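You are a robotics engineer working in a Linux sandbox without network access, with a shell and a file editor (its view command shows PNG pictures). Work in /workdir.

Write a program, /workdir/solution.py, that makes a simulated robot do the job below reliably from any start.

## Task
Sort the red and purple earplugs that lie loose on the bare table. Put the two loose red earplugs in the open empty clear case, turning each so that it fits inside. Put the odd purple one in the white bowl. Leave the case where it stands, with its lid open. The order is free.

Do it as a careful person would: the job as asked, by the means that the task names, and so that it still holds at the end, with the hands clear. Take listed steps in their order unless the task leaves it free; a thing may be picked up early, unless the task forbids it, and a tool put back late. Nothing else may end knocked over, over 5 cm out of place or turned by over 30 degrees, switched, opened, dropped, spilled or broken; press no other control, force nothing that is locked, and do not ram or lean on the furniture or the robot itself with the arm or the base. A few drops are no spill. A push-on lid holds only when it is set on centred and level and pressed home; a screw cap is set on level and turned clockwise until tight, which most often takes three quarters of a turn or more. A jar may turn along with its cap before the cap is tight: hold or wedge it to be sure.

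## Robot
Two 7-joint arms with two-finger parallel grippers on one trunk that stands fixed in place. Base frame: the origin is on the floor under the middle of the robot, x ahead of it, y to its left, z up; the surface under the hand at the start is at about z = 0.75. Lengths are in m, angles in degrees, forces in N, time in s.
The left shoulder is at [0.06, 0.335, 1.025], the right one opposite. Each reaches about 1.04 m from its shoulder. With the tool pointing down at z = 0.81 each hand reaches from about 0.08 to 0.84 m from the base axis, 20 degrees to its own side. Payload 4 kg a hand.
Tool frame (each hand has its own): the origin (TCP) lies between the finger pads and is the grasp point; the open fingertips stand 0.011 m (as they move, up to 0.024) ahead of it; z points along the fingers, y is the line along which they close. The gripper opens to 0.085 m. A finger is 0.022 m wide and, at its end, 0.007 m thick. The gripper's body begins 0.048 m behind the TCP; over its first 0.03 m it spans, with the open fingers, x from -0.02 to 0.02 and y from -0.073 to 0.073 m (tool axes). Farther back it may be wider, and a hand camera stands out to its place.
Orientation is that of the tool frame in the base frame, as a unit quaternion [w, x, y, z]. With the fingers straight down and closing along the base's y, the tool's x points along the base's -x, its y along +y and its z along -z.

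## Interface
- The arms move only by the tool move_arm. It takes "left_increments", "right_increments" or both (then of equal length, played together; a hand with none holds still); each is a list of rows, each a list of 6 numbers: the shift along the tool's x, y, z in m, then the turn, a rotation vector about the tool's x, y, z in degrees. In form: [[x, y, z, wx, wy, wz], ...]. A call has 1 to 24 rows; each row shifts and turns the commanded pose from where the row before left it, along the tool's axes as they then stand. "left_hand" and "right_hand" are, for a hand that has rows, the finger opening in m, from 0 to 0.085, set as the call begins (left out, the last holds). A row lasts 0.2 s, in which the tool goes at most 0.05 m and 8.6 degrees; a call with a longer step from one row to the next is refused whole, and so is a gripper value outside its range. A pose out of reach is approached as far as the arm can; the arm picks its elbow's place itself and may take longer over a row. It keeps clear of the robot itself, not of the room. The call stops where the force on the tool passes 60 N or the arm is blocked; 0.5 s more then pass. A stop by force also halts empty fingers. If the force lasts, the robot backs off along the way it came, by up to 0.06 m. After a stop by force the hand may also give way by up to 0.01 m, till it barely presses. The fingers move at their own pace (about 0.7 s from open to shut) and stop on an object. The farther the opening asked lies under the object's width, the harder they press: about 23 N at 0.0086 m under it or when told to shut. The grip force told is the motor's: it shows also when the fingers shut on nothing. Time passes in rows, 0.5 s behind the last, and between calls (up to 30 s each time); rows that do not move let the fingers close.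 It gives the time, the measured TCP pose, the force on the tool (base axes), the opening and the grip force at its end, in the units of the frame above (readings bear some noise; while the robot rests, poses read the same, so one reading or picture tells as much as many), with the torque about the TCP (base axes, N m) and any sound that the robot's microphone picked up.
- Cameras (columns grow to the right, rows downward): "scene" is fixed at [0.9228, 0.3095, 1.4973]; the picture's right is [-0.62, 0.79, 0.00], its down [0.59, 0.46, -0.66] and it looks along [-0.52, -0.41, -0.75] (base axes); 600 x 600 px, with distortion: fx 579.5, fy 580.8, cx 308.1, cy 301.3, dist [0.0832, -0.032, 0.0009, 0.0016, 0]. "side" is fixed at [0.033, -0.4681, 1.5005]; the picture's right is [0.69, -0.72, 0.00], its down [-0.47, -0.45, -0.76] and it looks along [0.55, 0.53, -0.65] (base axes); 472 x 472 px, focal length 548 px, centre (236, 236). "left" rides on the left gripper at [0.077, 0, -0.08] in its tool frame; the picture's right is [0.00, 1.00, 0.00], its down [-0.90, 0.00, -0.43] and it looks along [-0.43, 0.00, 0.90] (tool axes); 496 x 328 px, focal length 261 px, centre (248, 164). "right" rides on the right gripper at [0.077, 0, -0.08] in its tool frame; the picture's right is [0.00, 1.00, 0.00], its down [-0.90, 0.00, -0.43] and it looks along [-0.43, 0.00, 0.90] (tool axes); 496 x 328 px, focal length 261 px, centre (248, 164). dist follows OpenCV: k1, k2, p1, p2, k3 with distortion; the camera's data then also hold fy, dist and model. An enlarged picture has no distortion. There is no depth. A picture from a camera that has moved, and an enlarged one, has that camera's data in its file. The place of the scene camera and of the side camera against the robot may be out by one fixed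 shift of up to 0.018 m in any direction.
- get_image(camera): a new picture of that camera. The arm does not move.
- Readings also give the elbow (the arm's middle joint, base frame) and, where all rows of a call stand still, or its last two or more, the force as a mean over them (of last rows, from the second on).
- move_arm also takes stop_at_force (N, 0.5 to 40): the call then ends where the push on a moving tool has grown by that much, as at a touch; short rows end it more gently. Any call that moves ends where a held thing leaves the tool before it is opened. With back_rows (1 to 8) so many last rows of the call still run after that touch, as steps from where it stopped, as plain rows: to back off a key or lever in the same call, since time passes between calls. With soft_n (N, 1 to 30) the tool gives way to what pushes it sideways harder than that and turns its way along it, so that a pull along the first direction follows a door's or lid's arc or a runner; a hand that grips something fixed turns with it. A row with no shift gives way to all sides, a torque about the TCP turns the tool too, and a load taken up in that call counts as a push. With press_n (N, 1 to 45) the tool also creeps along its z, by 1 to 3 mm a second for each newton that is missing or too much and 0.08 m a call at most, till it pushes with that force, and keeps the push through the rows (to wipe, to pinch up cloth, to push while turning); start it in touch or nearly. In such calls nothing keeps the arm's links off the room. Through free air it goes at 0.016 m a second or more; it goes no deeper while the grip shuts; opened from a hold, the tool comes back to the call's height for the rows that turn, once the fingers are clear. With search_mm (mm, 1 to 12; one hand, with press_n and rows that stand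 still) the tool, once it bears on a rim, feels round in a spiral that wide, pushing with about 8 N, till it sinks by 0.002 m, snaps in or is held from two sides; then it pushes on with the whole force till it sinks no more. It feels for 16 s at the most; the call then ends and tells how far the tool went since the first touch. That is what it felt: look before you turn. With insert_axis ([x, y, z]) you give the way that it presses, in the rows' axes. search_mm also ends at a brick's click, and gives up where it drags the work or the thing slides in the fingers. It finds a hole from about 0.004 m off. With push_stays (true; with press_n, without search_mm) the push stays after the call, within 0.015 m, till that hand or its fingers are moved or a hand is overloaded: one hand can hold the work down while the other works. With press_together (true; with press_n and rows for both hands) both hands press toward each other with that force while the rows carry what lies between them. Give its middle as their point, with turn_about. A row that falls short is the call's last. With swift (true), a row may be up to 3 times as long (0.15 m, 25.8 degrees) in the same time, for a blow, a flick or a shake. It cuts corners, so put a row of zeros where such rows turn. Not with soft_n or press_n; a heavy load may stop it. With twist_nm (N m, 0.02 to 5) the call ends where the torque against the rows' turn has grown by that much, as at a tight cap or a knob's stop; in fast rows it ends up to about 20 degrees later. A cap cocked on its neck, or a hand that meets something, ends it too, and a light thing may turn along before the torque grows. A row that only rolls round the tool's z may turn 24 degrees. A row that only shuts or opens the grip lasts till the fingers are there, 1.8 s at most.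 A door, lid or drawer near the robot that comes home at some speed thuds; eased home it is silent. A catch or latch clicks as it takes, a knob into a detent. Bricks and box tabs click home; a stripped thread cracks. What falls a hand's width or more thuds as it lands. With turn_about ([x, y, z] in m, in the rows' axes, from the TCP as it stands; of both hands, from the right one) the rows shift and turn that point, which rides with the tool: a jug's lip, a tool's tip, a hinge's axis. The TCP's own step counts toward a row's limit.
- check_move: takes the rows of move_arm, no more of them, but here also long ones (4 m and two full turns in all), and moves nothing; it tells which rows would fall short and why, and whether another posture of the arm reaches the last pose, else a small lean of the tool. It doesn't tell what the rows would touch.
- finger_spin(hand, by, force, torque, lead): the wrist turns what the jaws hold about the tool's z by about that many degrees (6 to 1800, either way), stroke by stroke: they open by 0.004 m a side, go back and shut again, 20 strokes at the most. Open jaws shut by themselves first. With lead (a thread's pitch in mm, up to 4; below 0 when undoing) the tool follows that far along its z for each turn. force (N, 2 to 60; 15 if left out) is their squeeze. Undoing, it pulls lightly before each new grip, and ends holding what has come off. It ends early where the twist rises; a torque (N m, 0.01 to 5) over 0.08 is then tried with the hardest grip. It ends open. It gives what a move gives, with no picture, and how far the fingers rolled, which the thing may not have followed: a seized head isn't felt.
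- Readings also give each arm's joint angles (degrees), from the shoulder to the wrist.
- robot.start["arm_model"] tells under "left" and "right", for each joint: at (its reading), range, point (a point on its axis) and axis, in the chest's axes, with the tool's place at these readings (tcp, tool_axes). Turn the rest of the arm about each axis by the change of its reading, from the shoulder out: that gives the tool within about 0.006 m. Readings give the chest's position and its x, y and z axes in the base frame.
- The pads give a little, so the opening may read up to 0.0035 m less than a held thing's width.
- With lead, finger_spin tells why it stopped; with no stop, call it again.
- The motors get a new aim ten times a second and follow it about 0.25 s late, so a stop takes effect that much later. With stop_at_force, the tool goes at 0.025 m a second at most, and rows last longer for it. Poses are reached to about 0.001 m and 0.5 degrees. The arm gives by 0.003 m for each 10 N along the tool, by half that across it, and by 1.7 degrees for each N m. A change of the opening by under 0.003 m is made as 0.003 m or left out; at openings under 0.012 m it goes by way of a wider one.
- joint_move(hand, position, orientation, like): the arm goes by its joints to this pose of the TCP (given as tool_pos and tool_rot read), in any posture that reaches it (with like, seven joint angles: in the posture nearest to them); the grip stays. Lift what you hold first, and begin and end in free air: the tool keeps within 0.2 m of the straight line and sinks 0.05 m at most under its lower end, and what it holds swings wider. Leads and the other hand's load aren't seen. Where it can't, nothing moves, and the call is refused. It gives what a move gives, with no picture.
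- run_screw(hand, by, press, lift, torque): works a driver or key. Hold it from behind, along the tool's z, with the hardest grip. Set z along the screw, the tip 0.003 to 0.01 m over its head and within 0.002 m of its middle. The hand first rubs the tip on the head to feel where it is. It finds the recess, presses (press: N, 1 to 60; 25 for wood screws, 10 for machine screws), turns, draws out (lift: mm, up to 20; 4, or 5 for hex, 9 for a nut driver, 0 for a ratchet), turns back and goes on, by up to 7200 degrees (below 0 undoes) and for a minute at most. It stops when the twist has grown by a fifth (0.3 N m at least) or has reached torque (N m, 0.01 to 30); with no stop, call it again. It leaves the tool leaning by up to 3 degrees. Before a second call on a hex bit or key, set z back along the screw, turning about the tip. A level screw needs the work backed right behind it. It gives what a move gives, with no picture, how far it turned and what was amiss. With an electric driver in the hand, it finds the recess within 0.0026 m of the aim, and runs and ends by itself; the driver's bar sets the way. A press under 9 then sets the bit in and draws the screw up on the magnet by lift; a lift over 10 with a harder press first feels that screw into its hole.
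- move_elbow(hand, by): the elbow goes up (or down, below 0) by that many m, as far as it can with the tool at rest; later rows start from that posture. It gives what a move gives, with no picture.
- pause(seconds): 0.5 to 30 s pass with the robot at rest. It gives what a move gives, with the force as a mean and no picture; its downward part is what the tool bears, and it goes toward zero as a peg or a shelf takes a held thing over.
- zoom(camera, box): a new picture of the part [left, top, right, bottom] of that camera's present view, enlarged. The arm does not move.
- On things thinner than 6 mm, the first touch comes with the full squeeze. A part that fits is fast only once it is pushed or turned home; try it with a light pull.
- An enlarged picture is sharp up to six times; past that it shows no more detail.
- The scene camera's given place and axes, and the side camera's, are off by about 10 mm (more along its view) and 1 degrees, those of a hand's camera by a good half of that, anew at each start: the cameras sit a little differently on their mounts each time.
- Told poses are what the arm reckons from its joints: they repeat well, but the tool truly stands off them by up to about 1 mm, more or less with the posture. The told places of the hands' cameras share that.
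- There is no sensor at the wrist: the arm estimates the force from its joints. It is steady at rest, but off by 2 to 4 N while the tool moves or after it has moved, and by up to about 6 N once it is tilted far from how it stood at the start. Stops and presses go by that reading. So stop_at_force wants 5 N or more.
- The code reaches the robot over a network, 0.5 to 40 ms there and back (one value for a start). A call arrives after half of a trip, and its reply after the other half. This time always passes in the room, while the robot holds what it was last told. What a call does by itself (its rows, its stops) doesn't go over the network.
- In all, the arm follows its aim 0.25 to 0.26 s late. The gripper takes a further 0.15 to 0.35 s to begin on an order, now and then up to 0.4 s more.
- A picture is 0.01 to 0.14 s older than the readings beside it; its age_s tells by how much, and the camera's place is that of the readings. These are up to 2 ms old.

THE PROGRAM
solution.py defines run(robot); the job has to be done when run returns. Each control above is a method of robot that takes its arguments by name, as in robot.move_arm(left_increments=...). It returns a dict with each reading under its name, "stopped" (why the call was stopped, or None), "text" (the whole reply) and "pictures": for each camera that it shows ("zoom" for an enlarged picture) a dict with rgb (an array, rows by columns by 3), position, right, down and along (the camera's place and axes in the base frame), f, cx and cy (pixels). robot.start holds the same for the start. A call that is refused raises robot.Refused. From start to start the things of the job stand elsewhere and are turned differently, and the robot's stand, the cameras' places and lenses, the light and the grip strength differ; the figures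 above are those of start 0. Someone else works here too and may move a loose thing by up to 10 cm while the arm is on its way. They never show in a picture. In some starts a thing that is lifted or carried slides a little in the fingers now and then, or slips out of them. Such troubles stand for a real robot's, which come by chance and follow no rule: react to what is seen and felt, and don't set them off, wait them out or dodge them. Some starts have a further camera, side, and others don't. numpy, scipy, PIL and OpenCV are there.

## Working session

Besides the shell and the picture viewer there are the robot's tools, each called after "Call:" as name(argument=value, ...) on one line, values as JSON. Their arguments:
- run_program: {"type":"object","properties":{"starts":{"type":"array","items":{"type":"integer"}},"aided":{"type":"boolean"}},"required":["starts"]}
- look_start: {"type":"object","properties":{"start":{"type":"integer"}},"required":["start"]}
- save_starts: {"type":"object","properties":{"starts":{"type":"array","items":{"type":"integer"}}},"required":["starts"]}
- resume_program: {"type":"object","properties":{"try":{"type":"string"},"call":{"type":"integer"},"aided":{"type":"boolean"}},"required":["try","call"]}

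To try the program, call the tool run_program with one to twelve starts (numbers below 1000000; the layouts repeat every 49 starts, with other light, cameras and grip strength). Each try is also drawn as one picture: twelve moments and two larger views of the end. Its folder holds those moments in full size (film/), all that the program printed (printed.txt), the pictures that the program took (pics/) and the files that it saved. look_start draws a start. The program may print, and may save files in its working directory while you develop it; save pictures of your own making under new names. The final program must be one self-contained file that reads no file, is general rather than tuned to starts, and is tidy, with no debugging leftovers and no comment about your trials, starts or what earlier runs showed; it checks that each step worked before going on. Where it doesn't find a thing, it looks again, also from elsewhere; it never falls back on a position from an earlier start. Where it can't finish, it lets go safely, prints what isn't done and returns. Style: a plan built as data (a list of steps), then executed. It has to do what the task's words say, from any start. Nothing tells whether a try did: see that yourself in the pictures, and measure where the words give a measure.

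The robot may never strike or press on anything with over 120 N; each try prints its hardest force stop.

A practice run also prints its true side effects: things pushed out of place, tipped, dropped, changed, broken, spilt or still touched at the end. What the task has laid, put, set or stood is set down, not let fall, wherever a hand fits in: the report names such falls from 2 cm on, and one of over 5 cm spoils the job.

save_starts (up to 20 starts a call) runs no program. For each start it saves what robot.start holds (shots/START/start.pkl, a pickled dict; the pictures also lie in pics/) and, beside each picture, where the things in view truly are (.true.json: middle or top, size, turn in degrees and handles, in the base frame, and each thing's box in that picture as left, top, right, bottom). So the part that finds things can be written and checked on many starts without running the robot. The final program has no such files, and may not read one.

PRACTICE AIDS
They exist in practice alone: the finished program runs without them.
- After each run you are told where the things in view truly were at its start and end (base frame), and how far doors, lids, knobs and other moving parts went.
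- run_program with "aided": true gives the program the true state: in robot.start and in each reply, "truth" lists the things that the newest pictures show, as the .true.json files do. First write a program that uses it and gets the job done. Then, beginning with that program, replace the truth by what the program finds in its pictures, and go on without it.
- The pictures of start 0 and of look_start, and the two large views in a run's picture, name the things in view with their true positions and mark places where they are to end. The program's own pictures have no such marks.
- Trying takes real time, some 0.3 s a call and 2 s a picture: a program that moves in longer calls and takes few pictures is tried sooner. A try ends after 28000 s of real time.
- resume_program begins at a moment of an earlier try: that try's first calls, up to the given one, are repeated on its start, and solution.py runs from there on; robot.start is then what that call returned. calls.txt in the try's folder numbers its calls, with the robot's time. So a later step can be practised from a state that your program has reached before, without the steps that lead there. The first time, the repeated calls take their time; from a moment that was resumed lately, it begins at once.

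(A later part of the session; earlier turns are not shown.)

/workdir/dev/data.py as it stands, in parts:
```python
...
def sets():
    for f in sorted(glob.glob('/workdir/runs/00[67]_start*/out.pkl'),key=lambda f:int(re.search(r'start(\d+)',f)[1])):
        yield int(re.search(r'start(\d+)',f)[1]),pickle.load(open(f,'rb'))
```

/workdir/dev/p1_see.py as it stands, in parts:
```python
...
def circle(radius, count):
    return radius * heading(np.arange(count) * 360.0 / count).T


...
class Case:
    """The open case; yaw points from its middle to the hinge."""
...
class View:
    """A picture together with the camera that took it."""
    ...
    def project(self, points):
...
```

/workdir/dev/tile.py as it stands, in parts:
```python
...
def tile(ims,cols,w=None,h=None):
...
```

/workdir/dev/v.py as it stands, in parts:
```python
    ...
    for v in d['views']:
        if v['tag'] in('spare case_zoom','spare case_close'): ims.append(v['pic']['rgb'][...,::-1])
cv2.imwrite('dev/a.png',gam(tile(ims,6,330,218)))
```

View /workdir/dev/a.png

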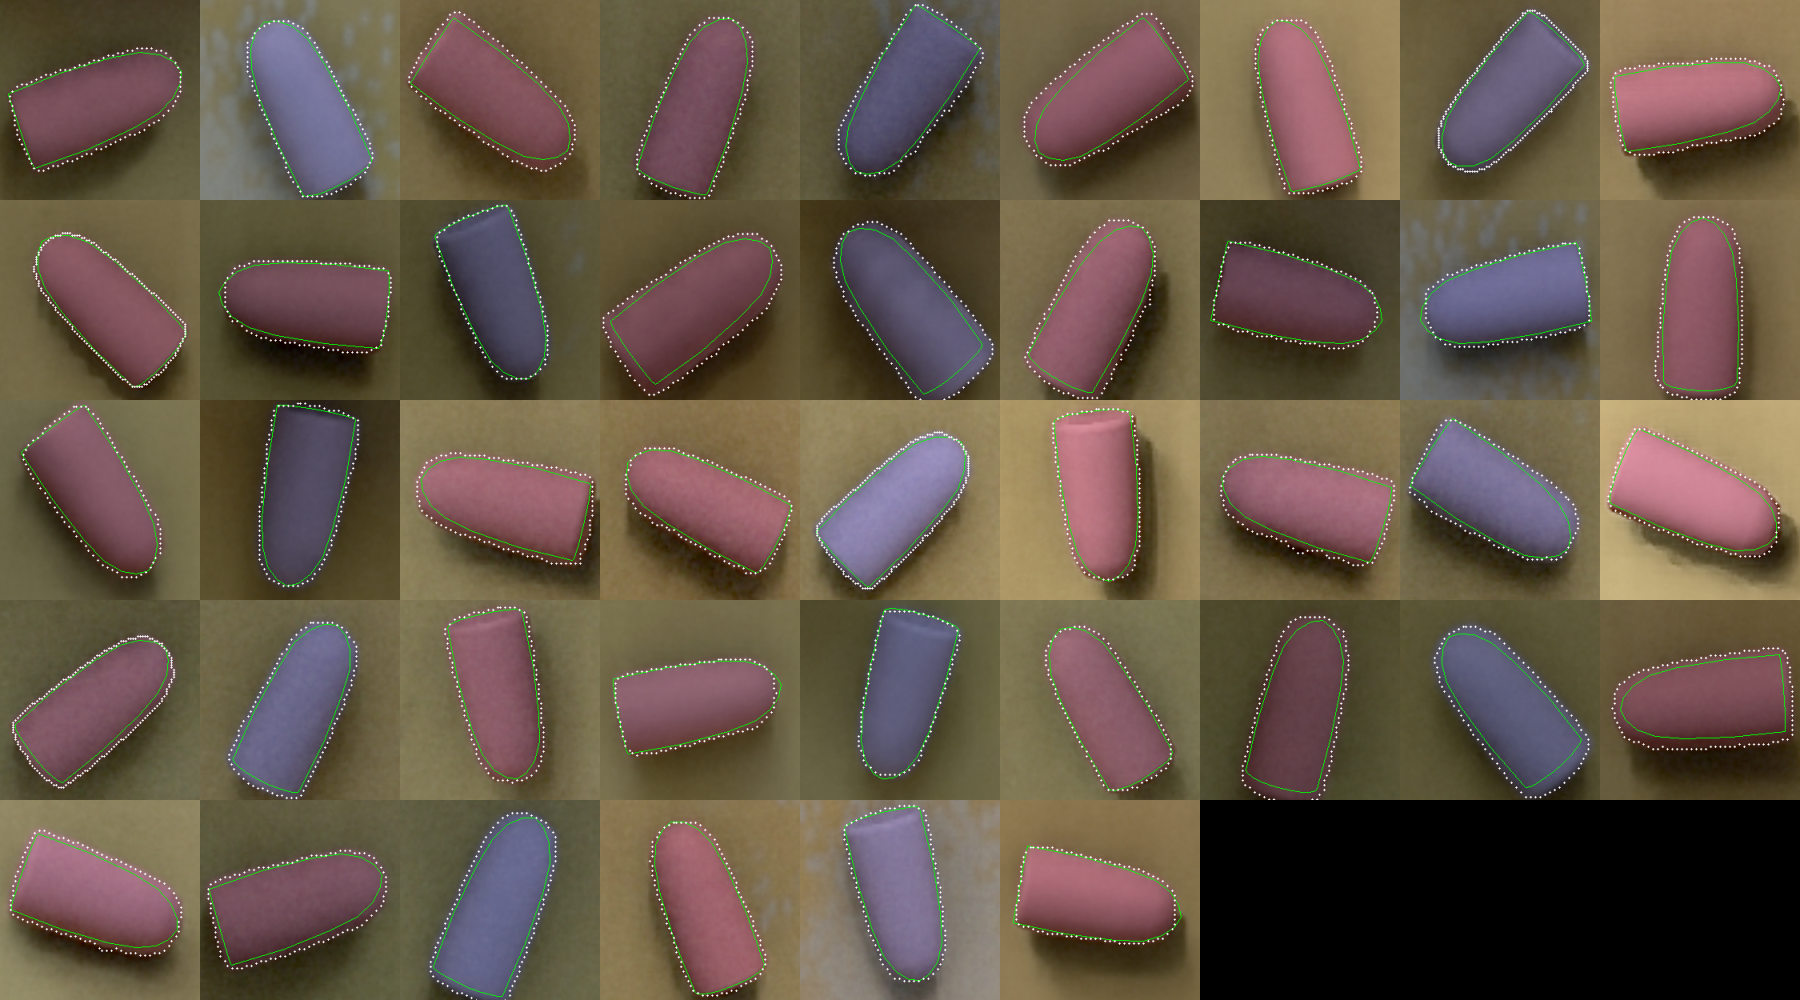

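```bash
cd /workdir && ls -la . dev runs | head -80 && cat dev/p1_see.py
```

```text
.:
total 40
drwxr-xr-x  7 agent agent 4096 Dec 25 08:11 .
drwxr-xr-x 22 root  root  4096 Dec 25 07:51 ..
drwxr-xr-x  2 agent agent 4096 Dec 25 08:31 dev
drwxr-xr-x  2 agent agent 4096 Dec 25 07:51 pics
drwxr-xr-x 21 agent agent 4096 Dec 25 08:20 runs
drwxr-xr-x 32 agent agent 4096 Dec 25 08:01 shots
-rw-r--r--  1 agent agent 5182 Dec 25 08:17 solution.py
drwxr-xr-x  3 agent agent 4096 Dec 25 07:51 start0

dev:
total 19744
drwxr-xr-x 2 agent agent    4096 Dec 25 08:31 .
drwxr-xr-x 7 agent agent    4096 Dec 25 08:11 ..
-rw-r--r-- 1 agent agent 1810661 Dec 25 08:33 a.png
-rw-r--r-- 1 agent agent  934414 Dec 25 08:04 b.png
-rw-r--r-- 1 agent agent    2191 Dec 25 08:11 base.py
-rw-r--r-- 1 agent agent    1817 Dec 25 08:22 col.py
-rw-r--r-- 1 agent agent    5182 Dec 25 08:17 collect.py
-rw-r--r-- 1 agent agent     228 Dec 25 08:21 data.py
-rw-r--r-- 1 agent agent    1042 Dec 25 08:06 g1.py
-rw-r--r-- 1 agent agent 3236024 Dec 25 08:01 hands.png
-rw-r--r-- 1 agent agent     418 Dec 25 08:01 m2.py
-rw-r--r-- 1 agent agent     345 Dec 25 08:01 montage.py
-rw-r--r-- 1 agent agent   15770 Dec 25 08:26 p1_see.py
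-rw-r--r-- 1 agent agent 2729852 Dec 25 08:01 scene0.png
-rw-r--r-- 1 agent agent 2977578 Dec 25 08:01 scene1.png
-rw-r--r-- 1 agent agent 2908157 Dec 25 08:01 scene2.png
-rw-r--r-- 1 agent agent 2775895 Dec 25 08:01 scene3.png
-rw-r--r-- 1 agent agent 2752498 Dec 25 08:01 scene4.png
-rw-r--r-- 1 agent agent    1684 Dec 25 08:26 t1.py
-rw-r--r-- 1 agent agent    1577 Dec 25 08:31 t2.py
-rw-r--r-- 1 agent agent     827 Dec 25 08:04 tile.py
-rw-r--r-- 1 agent agent     705 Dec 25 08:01 tr.py
-rw-r--r-- 1 agent agent     277 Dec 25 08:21 v.py

runs:
total 84
drwxr-xr-x 21 agent agent 4096 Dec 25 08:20 .
drwxr-xr-x  7 agent agent 4096 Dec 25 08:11 ..
drwxr-xr-x  4 agent agent 4096 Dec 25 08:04 003_start0
drwxr-xr-x  4 agent agent 4096 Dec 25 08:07 004_start0
drwxr-xr-x  4 agent agent 4096 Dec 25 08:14 005_start0
drwxr-xr-x  4 agent agent 4096 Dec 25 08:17 006_start1
drwxr-xr-x  4 agent agent 4096 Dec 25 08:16 006_start4
drwxr-xr-x  4 agent agent 4096 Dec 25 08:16 006_start5
drwxr-xr-x  4 agent agent 4096 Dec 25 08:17 006_start7
drwxr-xr-x  4 agent agent 4096 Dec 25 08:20 007_start10
drwxr-xr-x  4 agent agent 4096 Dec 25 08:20 007_start14
drwxr-xr-x  4 agent agent 4096 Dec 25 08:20 007_start16
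drwxr-xr-x  4 agent agent 4096 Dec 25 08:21 007_start18
drwxr-xr-x  4 agent agent 4096 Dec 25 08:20 007_start2
drwxr-xr-x  4 agent agent 4096 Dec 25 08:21 007_start21
drwxr-xr-x  4 agent agent 4096 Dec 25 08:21 007_start27
drwxr-xr-x  4 agent agent 4096 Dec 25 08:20 007_start3
drwxr-xr-x  4 agent agent 4096 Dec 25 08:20 007_start4
drwxr-xr-x  4 agent agent 4096 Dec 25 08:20 007_start5
drwxr-xr-x  4 agent agent 4096 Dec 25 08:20 007_start6
drwxr-xr-x  4 agent agent 4096 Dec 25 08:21 007_start9
"""Sort the loose earplugs: the two red ones into the open clear case, the purple one into the white bowl.

The fixed cameras give a rough map of the table. The hand cameras, whose mounts are calibrated on an
earplug, give the exact places just before each grip and each release. Lengths are in m, angles in degrees.
"""
from dataclasses import dataclass
from functools import cached_property
from itertools import product

import cv2
import numpy as np
from scipy import ndimage, optimize
from scipy.spatial.transform import Rotation

TABLE = 0.75
WORK_AREA = ((0.30, -0.55), (1.00, 0.55))

PLUG_RADIUS = 0.0055
PLUG_PROFILE = ((-0.0117, 0.0054), (-0.004, 0.0055), (0.003, 0.0050), (0.007, 0.0043),
                (0.0095, 0.0031), (0.011, 0.0016), (0.0117, 0.0))  # (along the axis, radius)

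CASE_FLOOR = TABLE + 0.0015
CASE_RIM = TABLE + 0.0107
CASE_HALF = 0.0165  # from the middle to the centre line of the rim
CASE_WALL = 0.0015
CASE_CORNER = 0.0068
CASE_HINGE = 0.018
LID_OPEN = 145.0

BOWL_RADIUS = 0.059
BOWL_RIM = TABLE + 0.046
BOWL_FLOOR = TABLE + 0.005


# ---------------------------------------------------------------- geometry

def heading(angle):
    return np.array([np.cos(np.radians(angle)), np.sin(np.radians(angle))])


def bearing(vector):
    return float(np.degrees(np.arctan2(vector[1], vector[0])))


def wrap(angle, period=360.0):
    return (angle + period / 2) % period - period / 2


def gap(a, b):
    """Distance between two points, seen from above."""
    return float(np.hypot(a[0] - b[0], a[1] - b[1]))


def turn(yaw, pitch=0.0):
    return Rotation.from_euler("ZY", [yaw, -pitch], degrees=True).as_matrix()


def circle(radius, count):
    return radius * heading(np.arange(count) * 360.0 / count).T


def at_height(xy, z):
    xy = np.asarray(xy, float)[..., :2]
    return np.concatenate([xy, np.full(xy.shape[:-1] + (1,), z)], axis=-1)


def rounded_square(half, corner):
    """Points round a square with rounded corners, and their outward normals."""
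    flat = half - corner
    bends = heading(np.array([15.0, 45.0, 75.0])).T
    points = np.vstack([[[half, y] for y in np.linspace(-flat, flat, 7)], flat + corner * bends])
    normals = np.vstack([[[1.0, 0.0]] * 7, bends])
    quarters = [turn(angle)[:2, :2].T for angle in (0, 90, 180, 270)]
    return np.vstack([points @ q for q in quarters]), np.vstack([normals @ q for q in quarters])


RIM_POINTS, RIM_NORMALS = rounded_square(CASE_HALF, CASE_CORNER)
PLUG_POINTS = np.array([[x, *yz] for x, radius in PLUG_PROFILE for yz in circle(radius, 20)])
OUTLINE_NORMALS = circle(1.0, 48)


@dataclass
class Plug:
    colour: str
    centre: np.ndarray
    yaw: float
    pitch: float = 0.0
    bare: float = 1.0  # share of its surroundings that is bare table
    size: float = 1.0  # its area in the picture, in plugs

    @property
    def axis(self):
        return turn(self.yaw, self.pitch)[:, 0]

    def points(self):
        return self.centre + PLUG_POINTS @ turn(self.yaw, self.pitch).T


@dataclass
class Case:
    """The open case; yaw points from its middle to the hinge."""
    centre: np.ndarray
    yaw: float
    score: float = 0.0

    def world(self, local):
        return local @ turn(self.yaw).T + at_height(self.centre, 0.0)

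    def local(self, points):
        return (points - at_height(self.centre, 0.0)) @ turn(self.yaw)

    def rim(self, outward=0.0):
        return self.world(at_height(RIM_POINTS + outward * RIM_NORMALS, CASE_RIM))

    def lid(self, outward=0.0):
        x, y = (RIM_POINTS + outward * RIM_NORMALS).T
        run, rise = heading(180.0 - LID_OPEN)
        reach = CASE_HINGE - x
        return self.world(np.column_stack([CASE_HINGE + run * reach, y, CASE_RIM - 0.0007 + rise * reach]))


# ---------------------------------------------------------------- seeing

class View:
    """A picture together with the camera that took it."""

    def __init__(self, picture):
        self.rgb = picture.get("rgb")
        self.position = np.array(picture["position"], float)
        self.axes = np.array([picture["right"], picture["down"], picture["along"]], float)
        self.focal = np.array([picture["f"], picture.get("fy", picture["f"])], float)
        self.middle = np.array([picture["cx"], picture["cy"]], float) - 0.5
        self.distortion = np.array(picture.get("dist", np.zeros(5)), float)

    def project(self, points):
        local = (np.asarray(points, float) - self.position) @ self.axes.T
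        plane = local[..., :2] / np.maximum(local[..., 2:], 1e-3)
        if self.distortion.any():
            k1, k2, p1, p2, k3 = self.distortion
            x, y = plane[..., 0], plane[..., 1]
            r2 = np.minimum(x * x + y * y, 1.0)
            swell = 1 + r2 * (k1 + r2 * (k2 + r2 * k3))
            plane = np.stack([x * swell + 2 * p1 * x * y + p2 * (r2 + 2 * x * x),
                              y * swell + p1 * (r2 + 2 * y * y) + 2 * p2 * x * y], axis=-1)
        return plane * self.focal + self.middle

    def rays(self, pixels):
        plane = (np.asarray(pixels, float).reshape(-1, 2) - self.middle) / self.focal
        if self.distortion.any():
            plane = cv2.undistortPoints(plane[:, None], np.eye(3), self.distortion)[:, 0]
        return at_height(plane, 1.0) @ self.axes

    def ground(self, pixels, z):
        """Where the rays through these pixels meet the level z."""
        rays = self.rays(pixels)
        return self.position + rays * (z - self.position[2]) / np.minimum(rays[:, 2:], -1e-3)

    def pixel_size(self, point):
        return float((np.asarray(point) - self.position) @ self.axes[2]) / self.focal[0]

    def sees(self, points, margin=0.0):
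        pixels = self.project(points)
        return np.all((pixels >= margin) & (pixels <= np.array(self.rgb.shape[1::-1]) - 1 - margin), axis=-1)

    def sample(self, image, points):
        """Values of an image of this view at points in space; NaN outside the picture."""
        pixels = self.project(points)
        return ndimage.map_coordinates(image, [pixels[..., 1], pixels[..., 0]], order=1, cval=np.nan)

    @cached_property
    def smooth(self):
        return cv2.GaussianBlur(self.rgb.astype(np.float32), (0, 0), 0.8)

    @cached_property
    def chroma(self):
        """log(R/G) and log(B/G), which shade and exposure leave nearly unchanged."""
        log = np.log(self.smooth + 2.0)
        return log[..., 0] - log[..., 1], log[..., 2] - log[..., 1]

    @cached_property
    def wood(self):
        """1 where the picture shows the yellow table top."""
        red, blue = self.chroma
        return ((blue < -0.3) & (red > -0.1) & (red < 0.45) & (self.smooth[..., 1] > 12)).astype(np.float32)

    def paint(self, colour):
        """Masks of the sure core and of the whole extent of things in this earplug colour."""
        red, blue = self.chroma
        if colour == "red":
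            tint = red + 0.35 * blue
            core, extent = (tint > 0.52) & (blue > -0.15), (tint > 0.36) & (blue > -0.6)
        else:
            tint = blue + 0.9 * red
            core = (tint > 0.3) & (blue > 0.26) & (red < 0.3) & (red > -0.15)
            extent = (tint > 0.15) & (blue > -0.2) & (red < 0.45) & (red > -0.15)
        lit = self.smooth.max(axis=2)
        return core & (lit > 14), extent & (lit > 6)

    def blobs(self, colour):
        """Pixel lists of the connected patches in this colour."""
        core, extent = self.paint(colour)
        extent = cv2.morphologyEx(extent.astype(np.uint8), cv2.MORPH_OPEN, np.ones((3, 3), np.uint8))
        labels, _ = ndimage.label(extent)
        found = []
        for label, box in enumerate(ndimage.find_objects(labels), 1):
            patch = labels[box] == label
            if (patch & core[box]).sum() >= max(4, 0.12 * patch.sum()):
                rows, columns = np.nonzero(ndimage.binary_fill_holes(patch))
                found.append(np.column_stack([columns + box[1].start, rows + box[0].start]))
        return found


def table_grid(low, high, step, z):
    x, y = np.meshgrid(np.arange(low[0], high[0], step), np.arange(low[1], high[1], step))
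    return at_height(np.stack([x, y], axis=-1), z)


def in_work_area(point):
    low, high = WORK_AREA
    return low[0] < point[0] < high[0] and low[1] < point[1] < high[1]


def best_peaks(score, count, spacing):
    peaks = np.argwhere((score == ndimage.maximum_filter(score, spacing)) & (score > 0))
    return [tuple(peak) for peak in peaks[np.argsort(-score[tuple(peaks.T)])[:count]]]


def rough_plug(view, pixels, colour, z):
    """A patch read as one plug whose axis lies at the level z."""
    spots = view.ground(pixels, z)
    centre = spots.mean(axis=0)
    spread = np.cov(spots[:, :2].T)
    plug = Plug(colour, centre, bearing(np.linalg.eigh(spread)[1][:, 1]))
    outline = cv2.convexHull(view.project(plug.points()).astype(np.float32))
    plug.size = len(pixels) / max(cv2.contourArea(outline), 1.0)
    around = view.sample(view.wood, at_height(centre[:2] + np.vstack([circle(r, 24) for r in (0.02, 0.026)]), z))
    plug.bare = float(np.nanmean(around)) if np.isfinite(around).any() else 0.0
    return plug


def find_plugs(view, colour, z=TABLE + PLUG_RADIUS):
    """Every patch of this colour in the work area that could be a plug, with its pixels."""
    found = [(rough_plug(view, pixels, colour, z), pixels) for pixels in view.blobs(colour)]
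    return [(plug, pixels) for plug, pixels in found if in_work_area(plug.centre) and 0.25 < plug.size < 2.6]


def outline_of(view, pixels):
    """Up to about 80 points on the edge of a patch, less those on the picture's border."""
    mask = np.zeros(view.rgb.shape[:2], np.uint8)
    mask[pixels[:, 1], pixels[:, 0]] = 1
    edge = np.vstack(cv2.findContours(mask, cv2.RETR_EXTERNAL, cv2.CHAIN_APPROX_NONE)[0])[:, 0]
    edge = edge[::max(1, len(edge) // 80)]
    return edge[np.all((edge > 0) & (edge < np.array(mask.shape[::-1]) - 1), axis=1)].astype(float)


def outline_misfit(view, edge, plugs):
    """Signed distances in mm of edge points from the joint outline of the plugs."""
    distances = []
    for plug in plugs:
        support = (view.project(plug.points()) @ OUTLINE_NORMALS.T).max(axis=0)
        distances.append((edge @ OUTLINE_NORMALS.T - support).max(axis=1) + 0.5)
    return np.min(distances, axis=0) * view.pixel_size(plugs[0].centre) * 1000


def fit_plugs(sightings, guesses, lying=True):
    """Fit the plug shape to (view, pixels) sightings; height and pitch are fitted too unless lying.

    Returns the plugs and the mean misfit of their outline in mm.
    """
    edges = [(view, outline_of(view, pixels)) for view, pixels in sightings]
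    free = 3 if lying else 5

    def shaped(values, flips):
        steps = np.pad(values.reshape(len(guesses), free), ((0, 0), (0, 5 - free)))
        return [Plug(g.colour, g.centre + s[[0, 1, 3]] / 1000, g.yaw + flip + 5 * s[2], 5 * s[4], g.bare, g.size)
                for g, s, flip in zip(guesses, steps, flips)]

    def misfit(values, flips):
        plugs = shaped(values, flips)
        return np.concatenate([outline_misfit(view, edge, plugs) for view, edge in edges] + [0.03 * values])

    start = np.full(free * len(guesses), 0.01)
    fits = [(optimize.least_squares(misfit, start, args=(flips,), loss="soft_l1", f_scale=0.3, x_scale=100.0,
                                    max_nfev=30), flips) for flips in product((0, 180), repeat=len(guesses))]
    fit, flips = min(fits, key=lambda pair: pair[0].cost)
    return shaped(fit.x, flips), float(np.abs(fit.fun).mean())


def find_bowl(view, low, high):
    """Middle of the best round, bowl-sized patch of white, and how well it fits (0 to 1)."""
    step = 0.002
    grid = table_grid(np.subtract(low, 0.08), np.add(high, 0.08), step, BOWL_RIM)
    red, blue = view.chroma
    white = (np.abs(red + 0.05) < 0.22) & (np.abs(blue - 0.03) < 0.3) & (view.smooth[..., 1] > 20)
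    white = np.nan_to_num(view.sample(white.astype(np.float32), grid))
    wood = np.nan_to_num(view.sample(view.wood, grid))
    radius = step * np.hypot(*np.mgrid[-40:41, -40:41])

    def share(image, inner, outer):
        band = ((radius >= inner) & (radius < outer)).astype(np.float32)
        return cv2.filter2D(image, -1, band / band.sum(), borderType=cv2.BORDER_CONSTANT)

    score = (share(white, 0.0, BOWL_RADIUS - 0.01) * share(white, BOWL_RADIUS - 0.01, BOWL_RADIUS)
             * share(wood, BOWL_RADIUS + 0.001, BOWL_RADIUS + 0.011))
    peak = np.unravel_index(score.argmax(), score.shape)
    return at_height(grid[peak], BOWL_FLOOR), float(score[peak])


def rim_image(view, point):
    """Blueness of the picture, in which the clear plastic's edges stand out from the wood."""
    blur = max(0.0004 / view.pixel_size(point), 0.3)
    return cv2.GaussianBlur(np.minimum(view.chroma[1], 0.15), (0, 0), blur)


def ridge(view, image, ring, width):
    """How much bluer the picture is on a ring than on both sides of it; NaN outside the picture."""
    inner, on, outer = view.sample(image, np.stack([ring(-width), ring(0.0), ring(width)]))
    return np.clip(on - 0.5 * (inner + outer) - 0.25 * np.abs(inner - outer), -0.05, 0.3)


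def case_score(view, image, case, width, lid_weight):
    rim, lid = (np.nan_to_num(ridge(view, image, ring, width)) for ring in (case.rim, case.lid))
    weakest_side = rim.reshape(4, -1).mean(axis=1).min()
    return float((0.75 * rim.mean() + 0.25 * weakest_side + lid_weight * lid.mean()) / (1 + lid_weight))


def fit_case(view, guess, lid_weight=0.15, image=None):
    """Move a guess onto the nearest rim in the picture."""
    image = rim_image(view, guess.centre) if image is None else image
    narrow = max(0.0017, 1.6 * view.pixel_size(guess.centre))

    def moved(values):
        return Case(guess.centre + [values[0] / 1000, values[1] / 1000, 0.0], guess.yaw + 3 * values[2])

    fit = optimize.minimize(lambda values: -case_score(view, image, moved(values), narrow, lid_weight),
                            np.zeros(3), method="Nelder-Mead",
                            options={"initial_simplex": np.vstack([np.zeros(3), np.eye(3)]),
                                     "xatol": 0.05, "fatol": 1e-4})
    case = moved(fit.x)
    case.score = -fit.fun
    return case


def find_cases(view, low, high, count=6):
    """Open cases in this part of the table, the likeliest first."""
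    step = 0.001
    grid = table_grid(np.subtract(low, 0.025), np.add(high, 0.025), step, CASE_RIM)
    visible = grid[view.sees(grid)]
    if len(visible) < 2500:
        return []
    grid = table_grid(visible.min(axis=0), visible.max(axis=0), step, CASE_RIM)
    image = rim_image(view, visible.mean(axis=0))
    flat = np.nan_to_num(view.sample(image, grid), nan=0.15)
    lines = np.minimum(cv2.morphologyEx(flat, cv2.MORPH_TOPHAT, np.ones((7, 7), np.uint8)), 0.3)
    yaws = np.arange(0.0, 90.0, 7.5)
    scores = []
    for yaw in yaws:
        kernel = np.zeros((61, 61), np.float32)
        for outward, weight in ((0.0, 1.0), (0.004, -0.6), (-0.007, -0.4)):
            cells = np.round(Case(np.zeros(3), yaw).rim(outward)[:, :2] / step).astype(int) + 30
            np.add.at(kernel, (cells[:, 1], cells[:, 0]), weight / len(cells))
        scores.append(cv2.filter2D(lines, -1, cv2.GaussianBlur(kernel, (0, 0), 0.8)))
    scores = np.array(scores)
    cases = []
    for peak in best_peaks(scores.max(axis=0), count, 11):
        yaw = yaws[scores[(slice(None), *peak)].argmax()]
        for side in (0, 90, 180, 270):
            case = fit_case(view, Case(grid[peak], yaw + side), 1.0, image)
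            around = view.sample(view.wood, case.rim(0.012))
            case.score *= min(1.0, float(np.nan_to_num(around, nan=0.5).mean()) / 0.5)
            cases.append(case)
    return sorted(cases, key=lambda case: -case.score)
```

```bash
cd /workdir && cat dev/collect.py && cat dev/data.py dev/t2.py dev/tile.py; nproc; free -g
```

```text
import numpy as np, cv2, pickle, time
from scipy.spatial.transform import Rotation as Rot
np.set_printoptions(suppress=True,linewidth=200)
def quat_R(q): return Rot.from_quat([q[1],q[2],q[3],q[0]]).as_matrix()
def frame(q):
    c,s=np.cos(np.radians(q[3])),np.sin(np.radians(q[3]))
    return Rot.from_rotvec([q[5],-q[4],0],degrees=True).as_matrix()@np.array([[c,s,0],[s,-c,0],[0,0,-1.]])
SH={'left':np.array([0.06,0.333,1.025]),'right':np.array([0.06,-0.333,1.025])}
def lean(h,p,yaw,reach=0.722,tip=0.0):
    d=np.array(p[:2])-SH[h][:2]; d/=np.linalg.norm(d)
    for t in range(0,60):
        q=np.array([*p,yaw,*(t*d)]); z=frame(q)[:,2]; q[:3]-=tip*z
        if np.linalg.norm(q[:3]-0.3095*z-SH[h])<reach: return q
class Bot:
    def __init__(s,robot):
        s.r=robot; s.last=robot.start; s.cmd={}
        for h,sg in(('left',-180),('right',180)):
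            s.cmd[h]=np.array([*s.last[h+'_tool_pos'],sg,0,0.])
    def pose(s,h): return np.array(s.last[h+'_tool_pos']),quat_R(s.last[h+'_tool_rot'])
    def move(s,h,q,grip=None,step=0.04,extra=0,quiet=False,**kw):
        q=np.array(q,float); q0=s.cmd[h]
        n=int(max(1,np.ceil(np.linalg.norm(q[:3]-q0[:3])/step),np.ceil(np.linalg.norm(q[3:]-q0[3:])/8)))
        Q=np.linspace(q0,q,n+1); rows=[]
        for a,b in zip(Q[:-1],Q[1:]):
            A,B=frame(a),frame(b)
            rows.append([*(A.T@(b[:3]-a[:3])).tolist(),*Rot.from_matrix(A.T@B).as_rotvec(degrees=True).tolist()])
        rows+=[[0]*6]*extra
        for i in range(0,len(rows),24):
            a={h+'_increments':rows[i:i+24]}
            if grip is not None:a[h+'_hand']=grip
            s.last=s.r.move_arm(**a,**kw)
        p,R=s.pose(h); s.cmd[h]=q.copy()
        if s.last['stopped']: s.cmd[h][:3]=p
        if not quiet: print(h[0],q.round(3),'err',((p-q[:3])*1000).round(1),Rot.from_matrix(frame(q).T@R).as_rotvec(degrees=True).round(1),(s.last['stopped'] or '')[:60],np.array(s.last[h+'_joint angles']).round().astype(int),s.last[h+'_wrist_force'],s.last['time'])
        return s.last
def project(c,P):
    d=np.asarray(P,float)-c['position']
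    z=d@c['along']
    return np.stack([c['cx']+c['f']*(d@c['right'])/z,c['cy']+c['f']*(d@c['down'])/z],-1)
import json
def view_pose(h,P,yaw,sx,depth):
    d=np.array(P[:2])-SH[h][:2]; d/=np.linalg.norm(d)
    for t in range(0,60):
        q=np.array([*P,yaw,*(t*d)]); R=frame(q); q[:3]-=R@[sx,0,depth]
        if np.linalg.norm(q[:3]-0.3095*R[:,2]-SH[h])<0.722: return q
def run(robot):
    b=Bot(robot); out=[]
    T=robot.start['truth']
    park={'right':[0.36,-0.48,1.0,0,0,0],'left':[0.36,0.48,1.0,0,0,0]}
    for h in park:
        b.last=robot.joint_move(hand=h,position=park[h][:3],orientation=[0,1,0,0],like=[-20,10,0,105,0,65,20]); print(b.last[h+'_elbow'],b.last[h+'_joint angles'],b.last[h+'_tool_pos'],b.last['time'])
        b.cmd[h]=np.array([*b.last[h+'_tool_pos'],0,0,0]); b.move(h,park[h],grip=0.02,quiet=True)
    def keep(tag,r,name): out.append(dict(tag=tag,pic=r['pictures'][name],state={k:v for k,v in b.last.items() if k not in('pictures','truth','text')})); return r['pictures'][name]
    for cam in ('scene','side'):
        if cam not in robot.start['pictures']: continue
        c=keep(cam,robot.get_image(camera=cam),cam); H,W=c['rgb'].shape[:2]
        u=project(c,[[x,y,0.75] for x in(0.42,0.92) for y in(-0.38,0.42)])
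        lo=np.clip(u.min(0),0,W); hi=np.clip(u.max(0),0,W); s=(hi-lo).max()*0.54
        if cam=='scene':
          for x in (lo[0],hi[0]-s):
            for y in (lo[1],hi[1]-s):
                keep(cam+'_tile',robot.zoom(camera=cam,box=[int(v) for v in np.clip([x,y,x+s,y+s],0,W)]),'zoom')
    things=[t for t in T if t['name'] in('spare case','bowl') or(t['name']=='earplug' and t['centre'][2]<0.7565)]
    for h,sg in(('left',1),('right',-1)):
        for t in things:
            P=np.array(t['centre'])
            if (P[1]>=0)!=(sg>0): continue
            q=view_pose(h,P,0,0.03,0.15 if t['name']!='bowl' else 0.22)
            b.move(h,[*b.cmd[h][:2],max(b.cmd[h][2],q[2]),*b.cmd[h][3:]],quiet=True)
            b.move(h,[*q[:2],b.cmd[h][2],*q[3:]],quiet=True); b.move(h,q,quiet=True)
            c=keep(t['name']+'_wide',robot.get_image(camera=h),h); out[-1].update(thing=t,hand=h)
            if t['name']=='bowl': continue
            def z(tag,c,s):
                u=project(c,P); keep(t['name']+tag,robot.zoom(camera=h,box=[int(u[0]-s*.756),int(u[1]-s/2),int(u[0]+s*.756),int(u[1]+s/2)]),'zoom'); out[-1].update(thing=t,hand=h)
            z('_zoom',c,130)
            if t['name']=='spare case':
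                y0=(t['yaw']+90+90)%180-90
                for yaw in (y0,y0-90*np.sign(y0)):
                    b.move(h,view_pose(h,P,yaw,0.01,0.085),quiet=True)
                    p,R=b.pose(h)
                    c=dict(position=p+R@[0.077,0,-0.08],right=R@[0,1,0],down=R@[-0.9028,0,-0.43],along=R@[-0.43,0,0.9028],f=260.7,cx=248,cy=164)
                    z('_close',c,150)
                b.move(h,q,quiet=True)
        b.move(h,[*b.cmd[h][:2],1.0,*b.cmd[h][3:]] if b.cmd[h][0]<0.6 else [0.6,b.cmd[h][1],1.0,0,0,0],quiet=True)
        b.move(h,park[h],quiet=True)
    pickle.dump(dict(views=out,truth=T),open('out.pkl','wb'))
import pickle,glob,re
def sets():
    for f in sorted(glob.glob('/workdir/runs/00[67]_start*/out.pkl'),key=lambda f:int(re.search(r'start(\d+)',f)[1])):
        yield int(re.search(r'start(\d+)',f)[1]),pickle.load(open(f,'rb'))
import sys,time; sys.path.insert(0,'dev')
from data import *; from p1_see import *; from tile import *
np.set_printoptions(suppress=True,precision=1)
ims=[]
for s,d in sets():
    o=f'{s:2d} '
    for v in d['views']:
        if 'thing' not in v: continue
        V=View(v['pic']); P=np.array(v['thing']['centre']); t0=time.time()
        if v['tag']=='earplug_zoom':
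            col,(p,px)=min(((c,x) for c in('red','purple') for x in find_plugs(V,c)),key=lambda x:gap(x[1][0].centre,P))
            (q,),m=fit_plugs([(V,px)],[p]); o+=f"{col[0]}[{gap(q.centre,P)*1000:.0f} {wrap(q.yaw-v['thing']['yaw']):.0f} m{m:.2f} s{p.size:.2f}] "
            im=gam(V.rgb[...,::-1].copy(),0.6); im=cv2.resize(im,None,fx=3,fy=3)
            cv2.polylines(im,[cv2.convexHull((V.project(q.points())*3+1).astype(np.int32))],True,(0,255,0),1)
            for e in outline_of(V,px): cv2.circle(im,tuple((e*3+1).astype(int)),1,(255,255,255),-1)
            c=(V.project(q.centre)*3).astype(int); ims.append(im[max(0,c[1]-125):c[1]+125,c[0]-125:c[0]+125])
        if v['tag']=='bowl_wide':
            c,sc=find_bowl(V,P[:2]-0.16,P[:2]+0.16); o+=f"B[{gap(c,P)*1000:.0f} {sc:.2f}] "
        if v['tag'].startswith('spare'):
            cs=find_cases(V,P[:2]-0.16,P[:2]+0.16); b=cs[0]
            alt=[c.score for c in cs if abs(wrap(c.yaw-b.yaw))>30 or gap(c.centre,b.centre)>0.01]
            f=fit_case(V,b)
            o+=f"C[{gap(b.centre,P)*1000:.0f} {wrap(f.yaw-v['thing']['yaw']-90):.0f} {b.score:.2f}/{alt[0]:.2f} {f.score:.2f}] "
    print(o)
cv2.imwrite('dev/a.png',tile(ims,9,200,200))
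import sys,cv2,numpy as np
def tile(ims,cols,w=None,h=None):
    h=h or max(i.shape[0] for i in ims); w=w or max(i.shape[1] for i in ims)
    out=[]
    for i in ims:
        s=min(w/i.shape[1],h/i.shape[0])
        if abs(s-1)>1e-6: i=cv2.resize(i,None,fx=s,fy=s,interpolation=cv2.INTER_AREA if s<1 else cv2.INTER_CUBIC)
        if i.ndim==2: i=cv2.cvtColor(i,cv2.COLOR_GRAY2BGR)
        c=np.zeros((h,w,3),np.uint8); c[:min(h,i.shape[0]),:min(w,i.shape[1])]=i[:h,:w]; out.append(c)
    while len(out)%cols: out.append(np.zeros((h,w,3),np.uint8))
    return np.vstack([np.hstack(out[k:k+cols]) for k in range(0,len(out),cols)])
def gam(i,g=0.7): return (255*(i/255.)**g).astype(np.uint8)
if __name__=='__main__':
    o,cols=sys.argv[1],int(sys.argv[2])
    cv2.imwrite(o,gam(tile([cv2.imread(f) for f in sys.argv[3:]],cols)))
2
               total        used        free      shared  buff/cache   available
Mem:               3           0           3           0           0           3
Swap:              0           0           0
```

View /workdir/start0/pics/000_scene.png

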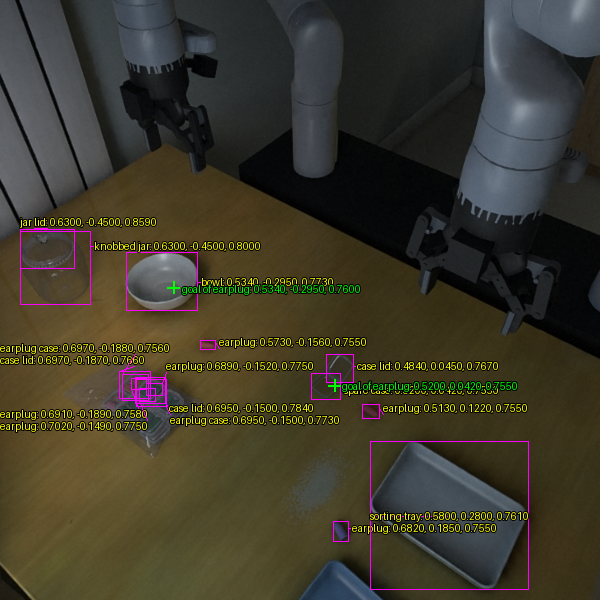

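```bash
cd /workdir && cat > dev/t3.py <<'E'
import sys; sys.path.insert(0,'dev')
from data import *; from p1_see import *; from tile import *
ims=[]
for s,d in sets():
    for v in d['views']:
        if v['tag']=='spare case_close':
            V=View(v['pic']); t=v['thing']; c=Case(np.array(t['centre']),t['yaw']+90)
            im=gam(V.rgb[...,::-1].copy(),0.7)
            for ring in (c.rim(),c.lid()):
                for p in V.project(ring): cv2.circle(im,tuple(np.round(p).astype(int)),1,(0,255,0),-1)
            cv2.putText(im,str(s),(5,25),0,0.8,(0,0,255),2)
            ims.append(im); break
cv2.imwrite('dev/a.png',tile(ims,4,420,278))
E
python3 dev/t3.py
```

```text
(no output)
```

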